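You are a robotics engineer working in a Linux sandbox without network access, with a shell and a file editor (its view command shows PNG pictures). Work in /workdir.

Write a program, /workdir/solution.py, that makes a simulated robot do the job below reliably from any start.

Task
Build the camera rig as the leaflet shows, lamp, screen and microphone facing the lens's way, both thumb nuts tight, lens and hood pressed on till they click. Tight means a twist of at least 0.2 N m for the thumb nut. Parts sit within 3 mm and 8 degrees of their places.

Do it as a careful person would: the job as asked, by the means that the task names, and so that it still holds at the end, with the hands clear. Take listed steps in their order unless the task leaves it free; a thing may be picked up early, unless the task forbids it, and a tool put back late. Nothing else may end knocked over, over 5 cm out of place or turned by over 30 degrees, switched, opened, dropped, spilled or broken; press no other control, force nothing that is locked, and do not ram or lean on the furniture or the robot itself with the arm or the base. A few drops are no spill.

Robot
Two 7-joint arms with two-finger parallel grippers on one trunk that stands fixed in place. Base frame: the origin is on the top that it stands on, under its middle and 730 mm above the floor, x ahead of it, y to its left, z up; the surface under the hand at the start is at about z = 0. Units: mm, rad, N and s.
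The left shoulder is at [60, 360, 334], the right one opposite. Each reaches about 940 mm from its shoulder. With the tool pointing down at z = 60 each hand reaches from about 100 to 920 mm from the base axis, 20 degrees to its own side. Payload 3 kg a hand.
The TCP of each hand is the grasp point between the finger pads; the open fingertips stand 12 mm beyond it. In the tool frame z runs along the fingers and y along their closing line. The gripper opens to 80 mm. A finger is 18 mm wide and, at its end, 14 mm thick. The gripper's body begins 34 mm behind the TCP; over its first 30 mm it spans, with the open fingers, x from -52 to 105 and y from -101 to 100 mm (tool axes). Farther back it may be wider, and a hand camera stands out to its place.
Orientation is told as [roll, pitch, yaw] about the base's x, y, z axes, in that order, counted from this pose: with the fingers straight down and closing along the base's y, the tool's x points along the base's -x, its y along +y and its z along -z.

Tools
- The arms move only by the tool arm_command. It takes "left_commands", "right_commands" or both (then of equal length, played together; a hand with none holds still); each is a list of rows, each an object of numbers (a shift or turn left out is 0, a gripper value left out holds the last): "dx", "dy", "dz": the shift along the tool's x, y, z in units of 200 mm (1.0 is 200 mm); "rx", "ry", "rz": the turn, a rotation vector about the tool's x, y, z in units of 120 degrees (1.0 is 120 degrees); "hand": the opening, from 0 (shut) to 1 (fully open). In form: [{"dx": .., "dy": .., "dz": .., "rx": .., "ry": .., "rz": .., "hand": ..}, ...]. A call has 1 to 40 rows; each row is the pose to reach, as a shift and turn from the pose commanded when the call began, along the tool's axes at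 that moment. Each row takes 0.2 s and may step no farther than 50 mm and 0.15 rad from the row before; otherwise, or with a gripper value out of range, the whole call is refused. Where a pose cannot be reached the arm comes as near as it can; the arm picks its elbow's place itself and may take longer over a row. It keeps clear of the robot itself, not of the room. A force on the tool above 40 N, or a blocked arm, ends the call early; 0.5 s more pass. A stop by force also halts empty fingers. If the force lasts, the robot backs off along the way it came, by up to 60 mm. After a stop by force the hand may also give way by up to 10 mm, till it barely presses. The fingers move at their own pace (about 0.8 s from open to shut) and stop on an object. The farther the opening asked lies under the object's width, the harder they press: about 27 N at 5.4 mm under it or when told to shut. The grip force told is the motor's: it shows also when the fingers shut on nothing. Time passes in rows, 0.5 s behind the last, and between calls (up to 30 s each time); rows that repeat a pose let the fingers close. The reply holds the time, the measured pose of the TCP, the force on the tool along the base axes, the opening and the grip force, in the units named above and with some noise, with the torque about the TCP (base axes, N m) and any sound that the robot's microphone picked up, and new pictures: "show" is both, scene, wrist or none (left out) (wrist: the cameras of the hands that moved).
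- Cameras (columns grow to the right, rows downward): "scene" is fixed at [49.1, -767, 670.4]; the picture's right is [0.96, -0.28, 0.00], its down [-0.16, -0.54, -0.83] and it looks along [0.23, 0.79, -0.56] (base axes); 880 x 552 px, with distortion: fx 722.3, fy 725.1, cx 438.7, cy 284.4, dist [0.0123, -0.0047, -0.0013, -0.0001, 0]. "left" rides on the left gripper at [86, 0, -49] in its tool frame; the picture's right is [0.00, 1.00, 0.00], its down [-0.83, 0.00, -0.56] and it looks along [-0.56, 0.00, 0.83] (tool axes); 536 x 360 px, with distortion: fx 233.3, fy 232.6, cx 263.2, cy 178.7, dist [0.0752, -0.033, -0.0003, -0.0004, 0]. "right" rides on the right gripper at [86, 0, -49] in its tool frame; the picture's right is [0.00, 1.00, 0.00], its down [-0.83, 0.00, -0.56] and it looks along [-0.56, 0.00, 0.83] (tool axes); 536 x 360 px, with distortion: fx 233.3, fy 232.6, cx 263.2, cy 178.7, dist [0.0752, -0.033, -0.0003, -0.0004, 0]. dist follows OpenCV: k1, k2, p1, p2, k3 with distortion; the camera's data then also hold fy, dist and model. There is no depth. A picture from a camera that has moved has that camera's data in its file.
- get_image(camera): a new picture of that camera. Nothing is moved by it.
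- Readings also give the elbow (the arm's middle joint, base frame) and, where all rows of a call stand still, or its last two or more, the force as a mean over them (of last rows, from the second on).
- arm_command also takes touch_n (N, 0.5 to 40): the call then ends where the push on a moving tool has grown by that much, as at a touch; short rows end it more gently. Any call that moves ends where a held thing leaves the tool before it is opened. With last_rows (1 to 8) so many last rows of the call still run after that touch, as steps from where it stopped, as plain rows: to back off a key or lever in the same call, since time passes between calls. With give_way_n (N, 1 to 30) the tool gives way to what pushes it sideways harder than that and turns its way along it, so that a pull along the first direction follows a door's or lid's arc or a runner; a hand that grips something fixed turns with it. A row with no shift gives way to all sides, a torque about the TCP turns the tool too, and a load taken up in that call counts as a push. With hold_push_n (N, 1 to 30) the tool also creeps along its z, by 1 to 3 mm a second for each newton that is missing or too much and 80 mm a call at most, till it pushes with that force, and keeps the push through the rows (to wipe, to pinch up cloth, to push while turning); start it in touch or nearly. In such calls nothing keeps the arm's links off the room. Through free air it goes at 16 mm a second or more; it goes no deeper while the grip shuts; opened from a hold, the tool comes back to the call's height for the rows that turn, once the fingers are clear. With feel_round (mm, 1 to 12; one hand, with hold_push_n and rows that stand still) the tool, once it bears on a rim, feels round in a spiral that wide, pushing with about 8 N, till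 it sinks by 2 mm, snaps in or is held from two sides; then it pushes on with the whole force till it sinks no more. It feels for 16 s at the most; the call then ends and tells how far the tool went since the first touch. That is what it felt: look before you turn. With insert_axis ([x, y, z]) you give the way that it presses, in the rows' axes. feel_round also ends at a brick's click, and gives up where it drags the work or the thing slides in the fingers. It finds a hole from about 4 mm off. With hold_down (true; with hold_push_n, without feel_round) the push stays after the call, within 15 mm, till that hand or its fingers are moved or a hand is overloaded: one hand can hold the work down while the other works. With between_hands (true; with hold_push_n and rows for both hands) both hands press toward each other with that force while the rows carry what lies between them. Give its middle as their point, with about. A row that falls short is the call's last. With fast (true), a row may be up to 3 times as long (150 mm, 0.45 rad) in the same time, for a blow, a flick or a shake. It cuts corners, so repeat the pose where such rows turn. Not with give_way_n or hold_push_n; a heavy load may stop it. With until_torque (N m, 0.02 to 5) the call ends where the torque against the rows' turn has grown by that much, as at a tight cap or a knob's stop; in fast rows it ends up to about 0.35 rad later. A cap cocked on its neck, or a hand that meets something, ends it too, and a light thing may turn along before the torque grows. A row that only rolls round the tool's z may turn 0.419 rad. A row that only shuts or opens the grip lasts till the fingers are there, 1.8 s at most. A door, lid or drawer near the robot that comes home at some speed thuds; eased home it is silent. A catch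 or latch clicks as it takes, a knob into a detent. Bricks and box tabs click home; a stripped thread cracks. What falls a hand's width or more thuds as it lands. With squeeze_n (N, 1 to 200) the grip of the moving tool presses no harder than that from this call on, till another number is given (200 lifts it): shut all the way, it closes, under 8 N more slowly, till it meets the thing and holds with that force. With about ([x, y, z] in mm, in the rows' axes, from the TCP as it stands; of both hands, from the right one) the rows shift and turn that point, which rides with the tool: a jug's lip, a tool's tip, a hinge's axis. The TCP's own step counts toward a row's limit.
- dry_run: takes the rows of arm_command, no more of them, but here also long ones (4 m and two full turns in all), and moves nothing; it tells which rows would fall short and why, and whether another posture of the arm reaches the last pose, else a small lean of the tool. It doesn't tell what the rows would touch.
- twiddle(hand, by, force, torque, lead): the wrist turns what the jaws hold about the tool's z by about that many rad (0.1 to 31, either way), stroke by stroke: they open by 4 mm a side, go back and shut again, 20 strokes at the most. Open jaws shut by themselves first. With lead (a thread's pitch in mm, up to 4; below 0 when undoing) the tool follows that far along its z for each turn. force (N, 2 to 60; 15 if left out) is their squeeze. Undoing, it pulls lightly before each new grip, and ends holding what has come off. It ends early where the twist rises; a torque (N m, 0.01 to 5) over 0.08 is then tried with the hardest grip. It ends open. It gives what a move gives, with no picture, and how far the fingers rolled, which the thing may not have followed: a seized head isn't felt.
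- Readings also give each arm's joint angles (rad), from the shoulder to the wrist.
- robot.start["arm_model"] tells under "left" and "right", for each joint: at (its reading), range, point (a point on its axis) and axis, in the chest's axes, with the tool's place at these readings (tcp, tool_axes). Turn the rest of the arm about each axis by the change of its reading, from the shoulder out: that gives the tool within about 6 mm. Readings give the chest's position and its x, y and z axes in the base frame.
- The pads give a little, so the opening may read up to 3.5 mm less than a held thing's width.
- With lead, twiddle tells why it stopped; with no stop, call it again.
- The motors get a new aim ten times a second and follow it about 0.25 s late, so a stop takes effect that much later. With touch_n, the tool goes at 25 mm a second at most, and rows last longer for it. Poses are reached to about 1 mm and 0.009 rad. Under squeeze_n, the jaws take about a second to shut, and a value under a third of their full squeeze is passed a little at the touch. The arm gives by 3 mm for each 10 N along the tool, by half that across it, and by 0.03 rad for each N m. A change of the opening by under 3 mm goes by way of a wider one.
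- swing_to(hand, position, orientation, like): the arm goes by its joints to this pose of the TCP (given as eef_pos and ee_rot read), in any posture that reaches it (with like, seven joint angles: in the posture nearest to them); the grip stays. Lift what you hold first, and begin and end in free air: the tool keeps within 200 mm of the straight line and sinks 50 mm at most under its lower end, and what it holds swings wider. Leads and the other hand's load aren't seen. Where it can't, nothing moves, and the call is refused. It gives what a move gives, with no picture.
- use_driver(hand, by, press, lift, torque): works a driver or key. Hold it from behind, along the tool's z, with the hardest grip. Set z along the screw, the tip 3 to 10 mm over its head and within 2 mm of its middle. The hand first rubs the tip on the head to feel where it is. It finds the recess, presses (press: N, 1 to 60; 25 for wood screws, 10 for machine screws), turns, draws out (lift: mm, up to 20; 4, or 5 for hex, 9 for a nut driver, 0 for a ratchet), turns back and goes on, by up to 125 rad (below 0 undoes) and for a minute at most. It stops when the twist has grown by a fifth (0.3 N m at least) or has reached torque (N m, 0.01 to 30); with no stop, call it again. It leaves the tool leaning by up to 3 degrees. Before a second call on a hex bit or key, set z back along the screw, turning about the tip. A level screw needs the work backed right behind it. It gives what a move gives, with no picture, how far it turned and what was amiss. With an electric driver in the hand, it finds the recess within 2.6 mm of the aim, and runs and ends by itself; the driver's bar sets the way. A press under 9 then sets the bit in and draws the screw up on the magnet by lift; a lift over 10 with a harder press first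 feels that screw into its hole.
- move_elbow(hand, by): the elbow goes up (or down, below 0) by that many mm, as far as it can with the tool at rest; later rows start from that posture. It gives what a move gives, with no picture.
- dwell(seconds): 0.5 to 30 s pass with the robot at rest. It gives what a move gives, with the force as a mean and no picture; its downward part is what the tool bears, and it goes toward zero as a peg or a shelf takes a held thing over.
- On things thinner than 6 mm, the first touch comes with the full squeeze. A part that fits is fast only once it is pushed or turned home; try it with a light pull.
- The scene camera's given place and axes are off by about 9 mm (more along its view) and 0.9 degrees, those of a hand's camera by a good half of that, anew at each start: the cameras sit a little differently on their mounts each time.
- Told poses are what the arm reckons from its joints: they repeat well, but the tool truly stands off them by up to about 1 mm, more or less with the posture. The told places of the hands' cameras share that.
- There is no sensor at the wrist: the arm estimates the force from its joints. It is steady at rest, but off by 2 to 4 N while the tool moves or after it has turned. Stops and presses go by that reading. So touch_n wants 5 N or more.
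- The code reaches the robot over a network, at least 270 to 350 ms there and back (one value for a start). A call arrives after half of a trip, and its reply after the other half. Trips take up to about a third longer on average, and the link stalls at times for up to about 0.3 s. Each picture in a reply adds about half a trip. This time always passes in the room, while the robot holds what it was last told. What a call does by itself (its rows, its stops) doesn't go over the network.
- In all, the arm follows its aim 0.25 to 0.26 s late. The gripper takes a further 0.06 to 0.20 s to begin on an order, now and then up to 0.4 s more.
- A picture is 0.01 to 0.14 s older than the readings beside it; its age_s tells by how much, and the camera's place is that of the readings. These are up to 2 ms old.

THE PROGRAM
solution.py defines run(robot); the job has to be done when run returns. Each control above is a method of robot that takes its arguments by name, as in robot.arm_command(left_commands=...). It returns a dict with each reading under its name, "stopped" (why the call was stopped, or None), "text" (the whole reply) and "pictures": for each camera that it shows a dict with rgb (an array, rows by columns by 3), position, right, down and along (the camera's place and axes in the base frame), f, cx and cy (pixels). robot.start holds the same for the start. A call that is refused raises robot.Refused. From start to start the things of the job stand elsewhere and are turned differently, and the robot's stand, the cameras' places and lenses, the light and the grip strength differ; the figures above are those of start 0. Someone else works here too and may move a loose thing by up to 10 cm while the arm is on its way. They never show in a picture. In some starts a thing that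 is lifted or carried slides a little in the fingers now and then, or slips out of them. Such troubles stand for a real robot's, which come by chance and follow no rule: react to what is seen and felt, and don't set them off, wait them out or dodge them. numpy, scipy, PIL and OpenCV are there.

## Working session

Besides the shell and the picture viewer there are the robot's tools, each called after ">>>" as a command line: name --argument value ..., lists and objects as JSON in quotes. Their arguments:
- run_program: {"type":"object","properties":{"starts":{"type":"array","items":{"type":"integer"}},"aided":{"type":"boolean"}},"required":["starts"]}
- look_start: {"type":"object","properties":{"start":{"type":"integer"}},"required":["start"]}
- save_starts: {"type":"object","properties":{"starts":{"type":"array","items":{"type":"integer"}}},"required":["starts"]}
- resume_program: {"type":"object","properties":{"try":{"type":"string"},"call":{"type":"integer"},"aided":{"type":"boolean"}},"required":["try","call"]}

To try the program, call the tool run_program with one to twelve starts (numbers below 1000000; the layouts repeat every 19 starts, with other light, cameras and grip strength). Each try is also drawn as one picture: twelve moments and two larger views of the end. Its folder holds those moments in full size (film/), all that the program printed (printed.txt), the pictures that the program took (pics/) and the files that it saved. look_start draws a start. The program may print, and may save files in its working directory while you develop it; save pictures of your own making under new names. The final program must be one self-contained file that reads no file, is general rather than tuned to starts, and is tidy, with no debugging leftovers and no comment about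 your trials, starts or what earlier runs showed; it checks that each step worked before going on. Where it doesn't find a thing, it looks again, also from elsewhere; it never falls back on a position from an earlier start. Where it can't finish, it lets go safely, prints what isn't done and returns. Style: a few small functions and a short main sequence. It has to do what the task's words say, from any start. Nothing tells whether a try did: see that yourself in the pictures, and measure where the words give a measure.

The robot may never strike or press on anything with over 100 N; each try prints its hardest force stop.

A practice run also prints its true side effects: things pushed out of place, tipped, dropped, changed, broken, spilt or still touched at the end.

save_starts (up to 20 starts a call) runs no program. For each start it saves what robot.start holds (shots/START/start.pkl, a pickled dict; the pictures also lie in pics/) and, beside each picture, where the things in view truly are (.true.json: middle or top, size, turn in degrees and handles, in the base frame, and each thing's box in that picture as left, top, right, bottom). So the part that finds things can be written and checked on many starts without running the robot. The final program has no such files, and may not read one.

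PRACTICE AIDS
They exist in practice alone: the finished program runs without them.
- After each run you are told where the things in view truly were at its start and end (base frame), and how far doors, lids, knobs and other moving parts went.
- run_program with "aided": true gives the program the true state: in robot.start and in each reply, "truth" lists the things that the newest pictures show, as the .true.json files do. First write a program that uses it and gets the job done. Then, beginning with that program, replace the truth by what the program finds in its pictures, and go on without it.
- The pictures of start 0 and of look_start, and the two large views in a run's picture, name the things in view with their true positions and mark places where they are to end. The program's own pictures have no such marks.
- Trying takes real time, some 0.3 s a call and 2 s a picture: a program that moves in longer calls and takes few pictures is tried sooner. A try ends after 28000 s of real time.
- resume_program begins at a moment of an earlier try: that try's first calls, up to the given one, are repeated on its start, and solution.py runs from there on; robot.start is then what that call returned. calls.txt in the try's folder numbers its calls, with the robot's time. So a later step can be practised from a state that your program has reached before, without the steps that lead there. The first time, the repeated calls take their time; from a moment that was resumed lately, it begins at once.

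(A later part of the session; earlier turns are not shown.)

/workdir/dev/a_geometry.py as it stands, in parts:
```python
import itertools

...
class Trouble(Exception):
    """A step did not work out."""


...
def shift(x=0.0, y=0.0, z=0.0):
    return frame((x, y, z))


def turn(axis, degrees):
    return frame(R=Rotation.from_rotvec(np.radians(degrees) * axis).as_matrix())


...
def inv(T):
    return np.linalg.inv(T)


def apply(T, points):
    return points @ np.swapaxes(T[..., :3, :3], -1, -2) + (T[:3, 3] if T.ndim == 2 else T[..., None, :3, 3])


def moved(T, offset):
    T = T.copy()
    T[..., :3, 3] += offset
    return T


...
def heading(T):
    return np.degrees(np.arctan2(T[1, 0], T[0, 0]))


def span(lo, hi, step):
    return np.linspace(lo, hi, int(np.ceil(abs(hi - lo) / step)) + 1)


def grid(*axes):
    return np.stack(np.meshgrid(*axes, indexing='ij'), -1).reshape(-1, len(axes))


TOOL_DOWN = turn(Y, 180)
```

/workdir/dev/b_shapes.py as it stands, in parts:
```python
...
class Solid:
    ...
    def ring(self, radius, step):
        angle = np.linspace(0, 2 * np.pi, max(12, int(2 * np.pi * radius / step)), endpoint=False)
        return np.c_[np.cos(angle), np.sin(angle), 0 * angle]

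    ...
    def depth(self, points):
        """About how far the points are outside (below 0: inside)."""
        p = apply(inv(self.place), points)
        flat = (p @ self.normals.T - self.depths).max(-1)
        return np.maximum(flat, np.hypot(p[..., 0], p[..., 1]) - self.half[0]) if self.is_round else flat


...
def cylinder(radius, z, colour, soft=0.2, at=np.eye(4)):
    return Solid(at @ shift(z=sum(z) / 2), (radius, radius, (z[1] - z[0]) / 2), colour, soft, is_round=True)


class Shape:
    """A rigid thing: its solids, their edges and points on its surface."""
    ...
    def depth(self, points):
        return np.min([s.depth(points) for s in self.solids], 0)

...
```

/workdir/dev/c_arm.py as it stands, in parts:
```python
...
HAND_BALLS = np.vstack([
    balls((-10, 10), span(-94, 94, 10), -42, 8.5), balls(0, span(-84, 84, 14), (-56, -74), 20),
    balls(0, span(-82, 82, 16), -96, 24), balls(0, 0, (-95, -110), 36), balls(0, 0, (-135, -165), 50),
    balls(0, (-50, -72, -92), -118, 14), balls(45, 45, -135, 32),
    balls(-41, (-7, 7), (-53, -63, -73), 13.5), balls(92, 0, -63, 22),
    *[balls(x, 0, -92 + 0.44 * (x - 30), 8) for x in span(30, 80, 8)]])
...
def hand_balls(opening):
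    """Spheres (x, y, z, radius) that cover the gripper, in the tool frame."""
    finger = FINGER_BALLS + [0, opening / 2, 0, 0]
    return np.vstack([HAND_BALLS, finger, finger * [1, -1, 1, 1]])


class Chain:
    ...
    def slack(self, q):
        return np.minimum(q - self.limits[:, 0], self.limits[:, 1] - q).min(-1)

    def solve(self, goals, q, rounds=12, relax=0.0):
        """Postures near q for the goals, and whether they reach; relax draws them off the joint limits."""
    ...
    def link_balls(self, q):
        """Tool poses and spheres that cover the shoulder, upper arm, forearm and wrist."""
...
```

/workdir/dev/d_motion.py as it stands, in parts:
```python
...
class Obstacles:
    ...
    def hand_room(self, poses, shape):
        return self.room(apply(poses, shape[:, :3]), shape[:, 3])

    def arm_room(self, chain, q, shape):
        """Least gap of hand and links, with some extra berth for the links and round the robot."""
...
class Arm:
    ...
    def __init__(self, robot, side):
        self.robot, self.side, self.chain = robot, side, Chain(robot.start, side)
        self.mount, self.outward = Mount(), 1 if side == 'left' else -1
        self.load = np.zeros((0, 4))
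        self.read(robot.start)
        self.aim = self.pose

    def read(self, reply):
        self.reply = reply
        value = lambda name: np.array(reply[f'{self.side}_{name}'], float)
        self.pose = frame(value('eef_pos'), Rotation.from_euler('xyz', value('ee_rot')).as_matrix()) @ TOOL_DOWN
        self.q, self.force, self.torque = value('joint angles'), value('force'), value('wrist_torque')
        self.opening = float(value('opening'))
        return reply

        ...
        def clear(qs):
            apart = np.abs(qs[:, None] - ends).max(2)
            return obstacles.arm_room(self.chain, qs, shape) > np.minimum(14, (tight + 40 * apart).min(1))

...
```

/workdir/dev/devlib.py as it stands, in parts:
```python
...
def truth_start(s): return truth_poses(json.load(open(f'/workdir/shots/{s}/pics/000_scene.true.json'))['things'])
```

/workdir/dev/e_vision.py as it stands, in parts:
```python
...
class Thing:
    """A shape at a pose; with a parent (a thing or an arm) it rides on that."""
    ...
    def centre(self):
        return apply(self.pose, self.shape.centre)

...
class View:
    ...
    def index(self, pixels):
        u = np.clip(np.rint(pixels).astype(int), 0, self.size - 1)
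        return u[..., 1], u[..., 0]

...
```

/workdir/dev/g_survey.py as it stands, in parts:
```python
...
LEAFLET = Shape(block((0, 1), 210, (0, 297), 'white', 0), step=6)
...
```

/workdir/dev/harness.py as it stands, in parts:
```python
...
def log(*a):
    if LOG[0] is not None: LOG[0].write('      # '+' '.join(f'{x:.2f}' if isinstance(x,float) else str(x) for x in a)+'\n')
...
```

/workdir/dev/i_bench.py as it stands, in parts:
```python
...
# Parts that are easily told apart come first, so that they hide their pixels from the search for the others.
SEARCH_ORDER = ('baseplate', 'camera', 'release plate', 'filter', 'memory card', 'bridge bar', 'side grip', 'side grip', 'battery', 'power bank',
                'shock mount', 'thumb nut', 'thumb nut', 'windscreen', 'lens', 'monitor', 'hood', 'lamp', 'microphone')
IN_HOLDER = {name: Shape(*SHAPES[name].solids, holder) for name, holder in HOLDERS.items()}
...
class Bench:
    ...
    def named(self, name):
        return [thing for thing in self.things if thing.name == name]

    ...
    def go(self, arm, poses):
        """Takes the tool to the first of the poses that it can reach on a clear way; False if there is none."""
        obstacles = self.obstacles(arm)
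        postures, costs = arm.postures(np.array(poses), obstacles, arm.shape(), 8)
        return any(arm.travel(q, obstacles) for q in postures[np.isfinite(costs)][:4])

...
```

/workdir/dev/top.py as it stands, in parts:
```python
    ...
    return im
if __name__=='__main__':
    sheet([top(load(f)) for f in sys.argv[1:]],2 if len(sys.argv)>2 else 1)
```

View /workdir/v/a.png

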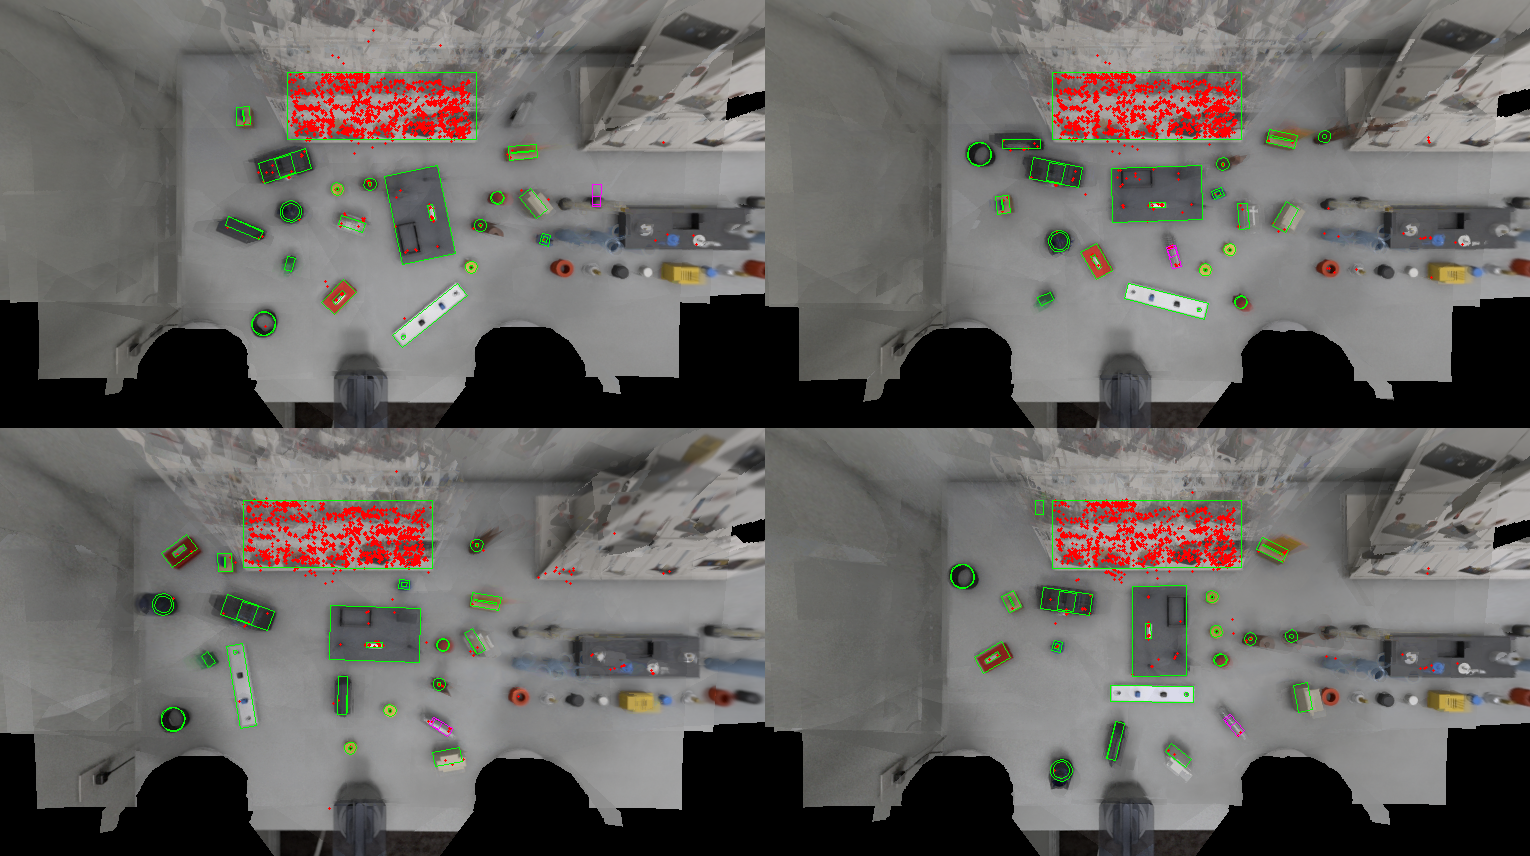

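```bash
cd /workdir/dev
cat > j_plan.py <<'E'
from i_bench import *
# ---------------------------------------------------------------- choosing how to hold a part

TILTS = span(-60, 60, 12)
SPINS = np.array([turn(Z, yaw) for yaw in range(0, 360, 15)])
# Pinches: width, bearing of the closing line (0: along y), the pads' middle, its sideways shifts, the level that the tips stay above, awkwardness.
PINCHES = {
    'baseplate': [(18, 90, (55, 38, 112), (0,), 14, 0), (18, 0, (55, 38, 112), (0,), 14, 0.3)],
    'release plate': [(70, 90, (0, 0, 0), (0, 11, -11), 0, 0), (40, 0, (0, 0, 0), (0, 20, -20), 0, 0), (32, 90, (0, 0, 12), (0,), 11.5, 0.3),
                      (10, 0, (0, 0, 12), (0,), 11.5, 0.5)],
    'power bank': [(32, 0, (0, 0, 30), (0, 16, -16), 13, 0), (60, 90, (0, 0, 30), (0,), 13, 0)],
    'camera': [(53, 0, (0, -3.5, 51), (0,), 0, 0), (46, 0, (0, 0, 56), (38, -38), 0, 0.8)],
    'memory card': [(2.2, 90, (0, 0, 31), (0,), 20, 0)],
    'battery': [(18, 90, (0, 0, 40), (0,), 30, 0), (30, 0, (0, 0, 40), (0,), 30, 0)],
    'side grip': [(27.8, 0, (0, 0, 79), (0,), 0, 0)],
    'bridge bar': [(36, 0, (0, 0, 0), (0, 20, -20, 45, -45, 70, -70), -0.5, 0), (12, 90, (-24, 0, 8), (0,), 7.5, 1)],
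    'thumb nut': [(27, 0, (0, 0, 0), (0,), 0, 0)],
    'lens': [(48, 0, (0, 0, 28), (0,), 8, 0)],
    'hood': [(53.6, 0, (0, 0, 15), (0,), 0, 0)],
    'shock mount': [(24, 0, (0, 0, 13), (0,), 0, 0), (20, 90, (0, 0, 13), (0,), 0, 0)],
    'lamp': [(56, 90, (0, 0, 40), (0,), 0, 0), (22, 0, (0, 0, 42), (0, 12, -12), 0, 0.2)],
    'microphone': [(19, 90, (0, 0, 25), (0, 22), 0, 0)],
    'filter': [(3, 0, (0, 0, 54), (0, 12, -12), 48, 0)],
    'windscreen': [(29.2, 0, (0, 0, 19), (0,), 0, 0)],
    'monitor': [(20, 0, (0, 0, 48), (0, 25, -25), 0, 0)],
}
STRETCH = span(0, 240, 8)
ROOMY = 18.0


class Hold:
    """The tool's pose in a part's frame, the width between the pads and how awkward it is."""

    def __init__(self, pose, width, cost=0.0):
        self.pose, self.width, self.cost = pose, width, cost


def symmetries(name):
    return SPINS[::1 if name in ROUND else 24 if name in ONE_WAY else 12]


def holds(part, tilts=TILTS):
    """Ways to hold a part that stands upright."""
    found = []
    for width, bearing, middle, shifts, level, cost in PINCHES[part.name]:
        for aside, flip, tilt in itertools.product(shifts, (0, 180)[:1 + (part.name in ONE_WAY)], tilts):
            lift = max(0, level + 1.5 + 9 * np.abs(turn(Y, tilt)[0, :3]).sum() - middle[2])
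            pose = shift(*middle) @ turn(Z, bearing) @ shift(aside, 0, lift) @ turn(Z, flip) @ turn(Y, tilt) @ TOOL_DOWN @ shift(z=-3)
            if (part.shape.depth(apply(pose, HAND_BALLS[:, :3])) - HAND_BALLS[:, 3]).min() > 1:
                found.append(Hold(pose, width, cost + abs(tilt) / 100 + 0.1 * (tilt < 0) + abs(aside) / 50))
    return found


def cover(shape):
    """Small spheres all over a shape."""
    points = shape.points[np.unique(np.rint(shape.points / 7), axis=0, return_index=True)[1]]
    return np.c_[points, np.full(len(points), 1.0)]


def carried(spheres, pose):
    return np.c_[apply(pose, spheres[:, :3]), spheres[:, 3]]


def clearance(obstacles, poses, opening):
    """Room round the hand at each pose; the fingers may come 2.5 mm closer to things than the body."""
    shape = hand_balls(opening)
    return np.minimum(obstacles.hand_room(poses, shape[:len(HAND_BALLS)]) - 2.5, obstacles.hand_room(poses, shape[len(HAND_BALLS):]))


def way_out(obstacles, pose, way, length, opening, load=np.zeros((0, 4))):
    """Shifts that lead length mm along way and then up to where hand and load have most room, and the least room on them; None if blocked."""
    offsets = np.outer(np.minimum(STRETCH, length), way) + np.outer(np.maximum(STRETCH - length, 0), Z)
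    poses, rooms, best = moved(np.tile(pose, (len(offsets), 1, 1)), offsets), [], (2.0, None)
    for i, out in enumerate(STRETCH >= length):
        if i % 5 == 0:
            rooms.extend(clearance(obstacles, poses[i:i + 5], opening))
        room = min(rooms[i], obstacles.hand_room(poses[i:i + 1], load)[0]) if out and len(load) else rooms[i]
        if out and room > best[0] + 1:
            best = room, (np.array([length * way, offsets[i]]), min(rooms[:i + 1]))
        if room < 0.2 or best[0] > ROOMY:
            break
    return best[1]


class Stop:
    """Where a hand picks up or sets down: the hold, the part's pose, the opening, and the ways out when empty and when laden."""

    def __init__(self, hold, part_pose, opening, load, empty, laden):
        self.hold, self.part_pose, self.pose, self.opening, self.load = hold, part_pose, part_pose @ hold.pose, opening, load
        self.empty, self.laden, self.cost = empty[0], laden[0], hold.cost / 2 + 1.5 / (1 + min(empty[1], laden[1]))
        self.arm = self.postures = None

    def sweep(self):
        """Spheres that cover what the arm and its load pass through."""
        hand, spheres = hand_balls(self.opening), [self.arm.chain.link_balls(self.postures[:1])[1][0] + [0, 0, 0, 4]]
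        for way, shape in ((self.empty, hand), (self.laden, np.vstack([hand, self.load]))):
            spheres += [carried(shape, moved(self.pose, share * offset)) for offset in way for share in (0, 0.33, 0.67, 1)]
        return np.vstack(spheres)


def reachable(arm, obstacles, stops):
    """Copies of those stops whose ways the arm can follow, with its postures at the stop and at the ends of both ways."""
    shape, poses = HAND_BALLS[::6], np.array([stop.pose for stop in stops])
    q, cost = arm.postures(poses, obstacles, shape, -8)
    postures = [q]
    for ways in np.array([(stop.empty, stop.laden) for stop in stops]).transpose(1, 2, 0, 3):
        end = q
        for offsets in ways:
            end, ok = arm.chain.solve(moved(poses, offsets), end, 7)
            cost[~ok | (arm.chain.slack(end) < 0.08) | (obstacles.arm_room(arm.chain, end, shape) < -8)] = np.inf
        postures.append(end)
    for shunned in arm.shunned:
        cost += 2 * (np.abs(poses - shunned).max(1) < [0.3, 0.3, 0.3, 25]).all(1)
    for k in np.flatnonzero(np.isfinite(cost)):
        stop = copy.copy(stops[k])
        stop.arm, stop.postures, stop.cost = arm, np.array(postures)[:, k], stop.cost + cost[k]
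        yield stop


def stops_at(bench, part, poses, options, wider, length, without=()):
    """Stops for the optional holds on a part at any of the poses, which it leaves by length mm along its own z; the things without are ignored."""
    arms = [part.parent] if part.parent in bench.arms else bench.arms
    obstacles, spheres, stops = bench.obstacles(arms[0], [part, *without], parked=True), cover(SHAPES[part.name]), []
    for hold in options:
        opening, load = min(80, hold.width + wider), carried(spheres, inv(hold.pose))
        for part_pose in poses[clearance(obstacles, poses @ hold.pose, opening) > 0.2]:
            pose = part_pose @ hold.pose
            empty = way_out(obstacles, pose, -pose[:3, 2], 56, opening) or way_out(obstacles, pose, Z, 56, opening)
            laden = empty and way_out(obstacles, pose, part_pose[:3, 2], length, opening, load)
            if laden:
                stops.append(Stop(hold, part_pose, opening, load, empty, laden))
    return [stop for arm in arms if stops for stop in reachable(arm, bench.obstacles(arm, [part, *without], parked=True), stops)]


def picks_of(bench, part, options, without=()):
    return stops_at(bench, part, part.pose @ symmetries(part.name), options, 14, 24, without)


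def places_for(bench, part, step, options, without=()):
    if part.name == 'thumb nut':
        options = [hold for hold in options if hold.pose[2, 2] < -0.998 and abs(hold.pose[0, 3]) < 2]
    return stops_at(bench, part, step.goal(bench) @ symmetries(part.name), options, 7, step.depth + 14, without)


def cheapest(stops):
    return min(stops, key=lambda stop: stop.cost, default=None)


def best_pair(picks, places):
    """The cheapest pick and place that share arm and hold; None if there are none."""
    best = {(stop.arm, stop.hold): stop for stop in sorted(places, key=lambda stop: -stop.cost)}
    pairs = [(pick, best[pick.arm, pick.hold]) for pick in picks if (pick.arm, pick.hold) in best]
    return min(pairs, key=lambda pair: pair[0].cost + pair[1].cost, default=None)


def note_blockers(stops, things):
    """Notes for each stop which of the things are in its way, and adds their number to its cost."""
    for stop in stops:
        spheres = stop.sweep()
        stop.blockers = []
        for thing in things:
            near = spheres[np.linalg.norm(spheres[:, :3] - thing.centre, axis=1) < spheres[:, 3] + thing.shape.radius + 5]
            if len(near) and (thing.shape.depth(apply(inv(thing.pose), near[:, :3])) - near[:, 3]).min() < 4:
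                stop.blockers.append(thing)
        stop.cost += len(stop.blockers)
    return stops


def free_spots(bench, part, count=10):
    """Poses on the table with room all round, away from the rig and its front, best first."""
    leaflet, base = bench.named('leaflet')[0].pose, bench.named('baseplate')[0].pose
    spots = grid(span(180, leaflet[0, 3] + 80, 20), leaflet[1, 3] + span(-330, 370, 20))
    trunks = [apply(shift(*arm.chain.points[0]), 90 * cylinder(90, (0, 1), 'white').ring(90, 10)) for arm in bench.arms]
    points = np.vstack([bench.obstacles(bench.arms[0], [part]).tree.data, *trunks])
    room = cKDTree(points[:, :2]).query(spots)[0] - np.hypot(*SHAPES[part.name].points[:, :2].T).max()
    x, y, _ = apply(inv(base), np.c_[spots, 0 * room]).T
    from_rig = np.hypot(np.maximum(np.abs(x) - 100, 0), np.maximum(np.abs(y + 90) - 150, 0))
    from_trunk = np.min([np.linalg.norm(spots - arm.chain.points[0][:2], axis=1) for arm in bench.arms], 0)
    score = np.where(room > 12, np.minimum(room, 90) + 0.4 * np.minimum(from_rig, 110) + 0.3 * np.minimum(from_trunk, 300), -np.inf)
    for _ in range(count):
        best = spots[score.argmax()]
        if np.isfinite(score.max()):
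            yield shift(*best)
        score[np.linalg.norm(spots - best, axis=1) < 45] = -np.inf
E
sed -i 's/^import itertools/import copy\nimport itertools/' a_geometry.py
cat > l_steps.py <<'E'
from k_hands import *
# ---------------------------------------------------------------- making room for a step


def loose_parts(bench, but=None):
    """The parts that stand on the table by themselves and may be set aside."""
    return [thing for thing in bench.things if thing.name in PINCHES and thing.name not in ('baseplate', *HOLDERS) and thing.parent is None and thing is not but]


def clear_way(bench, part, step=None, depth=0):
    """Sets aside one thing that keeps the part from being picked up or put on."""
    others, options = loose_parts(bench, part), holds(part)
    ends = [note_blockers(picks_of(bench, part, options, others), others)]
    if step:
        ends.append(note_blockers(places_for(bench, part, step, options, others), others))
    if not all(ends) or depth > 2:
        raise Stuck(f'no hand gets at the {part.name} or its place')
    stops = step and best_pair(*ends) or [cheapest(end) for end in ends]
    blockers = [thing for stop in stops for thing in stop.blockers]
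    nearest = min(others, key=lambda thing: min(np.linalg.norm(thing.centre - stop.pose[:3, 3]) for stop in stops))
    set_aside(bench, min(blockers, key=lambda thing: -thing.centre[2], default=nearest), depth=depth + 1)


def move_to(bench, part, targets, depth=0):
    """Carries a part to the first of the targets (sets of poses on the table) that it can be carried to."""
    options = holds(part)
    picks = picks_of(bench, part, options)
    if not picks:
        clear_way(bench, part, depth=depth)
        return move_to(bench, part, targets, depth)
    options = list({stop.hold: None for stop in sorted(picks, key=lambda stop: stop.cost)})[:12]
    for poses in targets:
        pair = best_pair(picks, stops_at(bench, part, poses, options, 14, 24))
        if pair:
            pick(bench, part, pair[0])
            return put_down(bench, pair[0].arm, [pair[1].part_pose[None]])
    raise Stuck(f'there is no room for the {part.name}')


def set_aside(bench, part, places=(), depth=0):
    """Moves a part to a free spot; with places, turned so that it can be carried from there to one of them."""
    def targets():
        options = list({stop.hold: None for stop in sorted(places, key=lambda stop: stop.cost)})[:6]
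        for spot in free_spots(bench, part):
            onward = places and best_pair(stops_at(bench, part, spot @ SPINS[::2], options, 14, 24), places)
            if onward or not places:
                yield onward[0].part_pose @ symmetries(part.name) if onward else spot @ SPINS[::3]

    log('##### set aside', part.name, len(places))  # dev
    move_to(bench, part, targets(), depth)


def arrange(bench, step):
    """Moves things till a part for the step can be carried to its seat in one go. Returns that part and where to pick it."""
    for _ in range(8):
        parts = [part for part in bench.named(step.name) if part.parent is None]
        options = holds(parts[0])
        places = {part: places_for(bench, part, step, options) for part in parts}
        picks = {part: picks_of(bench, part, options) for part in parts}
        pairs = {part: best_pair(picks[part], places[part]) for part in parts}
        part = min(parts, key=lambda part: sum(stop.cost for stop in pairs[part]) if pairs[part] else 1e3 - bool(picks[part]))
        if pairs[part]:
            return part, pairs[part][0]
        if picks[part] and places[part] and part.name not in HOLDERS:
            set_aside(bench, part, places[part])
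        else:
            clear_way(bench, part, step)
    raise Stuck(f'the way of the {step.name} stays blocked')


def foresee(bench, base_pose):
    """Builds the rig in thought. Returns the parts that it would shut in, or None if a part could not be put on."""
    trial, shut_in = copy.copy(bench), []
    trial.things = [copy.copy(thing) for thing in bench.things]
    base = trial.named('baseplate')[0]
    base.local = base_pose
    for step in STEPS:
        parts, loose = [part for part in trial.named(step.name) if part.parent is None], loose_parts(trial)
        options = holds(parts[0])
        if step.name in TIGHT_SPOTS and not places_for(trial, parts[0], step, options, loose):
            return None
        for part in parts:
            if np.linalg.norm(part.centre - base.centre) < 220 and not picks_of(trial, part, options, loose):
                shut_in.append(bench.things[trial.things.index(part)])
        parts[0].parent, parts[0].local, parts[0].shape = trial.named(step.host)[0], step.seat, SHAPES[step.name]
    return list(dict.fromkeys(shut_in))


def make_room(bench):
    """Turns the baseplate round if its front has no room, and rescues the parts that the rig would shut in."""
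    base = bench.named('baseplate')[0]
    shut_in = foresee(bench, base.pose)
    if shut_in is None:
        log('##### turn base')  # dev
        move_to(bench, base, [(base.pose @ turn(Z, 180))[None]])
        shut_in = foresee(bench, base.pose)
    log('##### shut in', shut_in and [part.name for part in shut_in])  # dev
    for part in shut_in or ():
        if part.name not in HOLDERS:
            set_aside(bench, part)
E
cat > k_hands.py <<'E'
from j_plan import *
# ---------------------------------------------------------------- the leaflet's steps


class Step:
    """A part, what it goes on, its pose there, and how far it slides on along its own -z."""

    def __init__(self, name, host, seat, depth):
        self.name, self.host, self.seat, self.depth = name, host, seat, depth

    def goal(self, bench):
        return bench.named(self.host)[0].pose @ self.seat


STEPS = [
    Step('release plate', 'baseplate', shift(0, -25, 14), 8),
    Step('power bank', 'baseplate', shift(-45, 36, 14), 12),
    Step('camera', 'release plate', shift(z=12), 9),
    Step('memory card', 'camera', shift(40, 0, 44.3), 20),
    Step('battery', 'camera', shift(-40, 0, 34.3), 30),
    Step('side grip', 'baseplate', shift(-76, -25, 14), 105),
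    Step('side grip', 'baseplate', shift(76, -25, 14), 105),
    Step('bridge bar', 'baseplate', shift(0, -25, 105), 14),
    Step('thumb nut', 'baseplate', shift(-76, -25, 113), 6),
    Step('thumb nut', 'baseplate', shift(76, -25, 113), 6),
    Step('lens', 'camera', shift(0, -23, 33.2) @ FORWARD, 7),
    Step('hood', 'lens', shift(z=44), 8),
    Step('shock mount', 'bridge bar', shift(34, 0, 8), 12),
    Step('lamp', 'bridge bar', shift(-24, 0, 8), 12),
    Step('microphone', 'shock mount', shift(z=22), 12),
    Step('filter', 'lamp', shift(0, -13.3, 4), 36),
    Step('windscreen', 'microphone', shift(0, -13, 25.5) @ FORWARD, 30),
    Step('monitor', 'baseplate', shift(55, 38, 125), 12),
]
TIGHT_SPOTS = ('release plate', 'lens', 'hood', 'windscreen')
def pick(*a): pass
def put_down(*a): pass
E
python3 - <<'E'
s=open('a_geometry.py').read()
s=s.replace('''    """A step did not work out."""
''','''    """Something went wrong; another try may do better."""


class Stuck(Trouble):
    """No way to go on is seen."""
''')
open('a_geometry.py','w').write(s)
s=open('d_motion.py').read()
s=s.replace("        self.load = np.zeros((0, 4))\n","        self.load, self.shunned = np.zeros((0, 4)), []\n")
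open('d_motion.py','w').write(s)
E
cat > simplan.py <<'E'
"""offline: plan all steps on the saved layouts, teleporting the parts"""
from harness import *
from devlib import *
import l_steps
from l_steps import *
def offline(s):
    b=load(f'/tmp/bench{s}.pkl')
    for a in b.arms: a.shunned=[]
    for t in b.things:
        if t.name in SHAPES: t.shape=IN_HOLDER.get(t.name,SHAPES[t.name])
    if s==14: b.named('microphone')[0].local=[T for n,T in truth_start(s) if n=='microphone'][0]
    L=b.things[0].pose
    if len(b.named('leaflet'))<2: b.things.append(Thing('leaflet',LEAFLET,moved(L,[-22,-665,0])))
    b.parked={a:a.spheres() for a in b.arms}
    return b
def tag(stop): return f'{stop.arm.side[0]}w{stop.hold.width:.0f}t{np.degrees(np.arcsin(stop.hold.pose[2,0])):.0f}'
out=[]
def pick(b,part,stop): stop.arm.held=part; out.append(f'[{part.name}:{tag(stop)}')
def put_down(b,arm,targets): arm.held.local=targets[0][0]; out.append(f'->{arm.held.local[:2,3].round()}]')
l_steps.pick,l_steps.put_down=pick,put_down
def play(s,upto=99):
    b=offline(s); base=b.named('baseplate')[0]; out.clear(); t0=time.time()
    try: make_room(b)
    except Trouble as e: out.append(f'**ROOM {e}**')
    out.append(f'({time.time()-t0:.0f}s)')
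    for step in STEPS[:upto]:
        try:
            part,stop=arrange(b,step)
            if stop.cost>1.6: out.append(f'{step.name[:7]}:{tag(stop)}/{stop.cost:.1f}')
        except Trouble as e: out.append(f'**{step.name}: {e}**'); part=[p for p in b.named(step.name) if p.parent is None][0]
        if part.name in HOLDERS: b.things.append(Thing('holder',Shape(HOLDERS[part.name]),part.pose))
        part.parent,part.local,part.shape=b.named(step.host)[0],step.seat,SHAPES[part.name]
    print(s,base.pose[:2,3].round(),round(heading(base.pose)),f'{time.time()-t0:.0f}s',' '.join(out),flush=True)
    return b
if __name__=='__main__':
    for s in map(int,sys.argv[1:]): play(s)
E
cd /workdir; (nohup python3 dev/simplan.py 0 1 2 3 4 5 6 7 8 9 > /tmp/sp1.txt 2>&1 &) ; (nohup python3 dev/simplan.py 10 11 12 13 14 15 16 17 18 > /tmp/sp2.txt 2>&1 &) ; sleep 240; cat /tmp/sp1.txt /tmp/sp2.txt
```

```text
0 [448.  57.] -94 60s [baseplate:rw18t-0 ->[448.  57.]] [lamp:lw56t12 ->[620. 422.]] (21s) **power bank: no hand gets at the power bank or its place**
1 [419. -71.] -88 83s [microphone:rw19t24 ->[260. 301.]] (27s) [lamp:lw22t36 ->[280. 141.]]
2 [410. -50.] -90 81s [battery:rw30t-0 ->[300. 320.]] **ROOM no hand gets at the microphone or its place** (17s) **microphone: no hand gets at the microphone or its place** **windscreen: no hand gets at the windscreen or its place** **monitor: no hand gets at the monitor or its place**
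10 [430. -76.] -104 45s (11s) **thumb nut: no hand gets at the thumb nut or its place** microph:lw19t-24/1.6 **windscreen: no hand gets at the windscreen or its place**
11 [361. -84.] -77 75s (12s) [release plate:lw10t36 ->[317. 293.]] [side grip:rw28t36 ->[317. 293.]] [lamp:lw56t24 ->[298. 133.]] hood:lw54t48/1.7 **microphone: no hand gets at the microphone or its place**
12 [416.  59.] -103 91s (20s) [release plate:rw32t24 ->[ 601. -312.]] **windscreen: no hand gets at the windscreen or its place**
```

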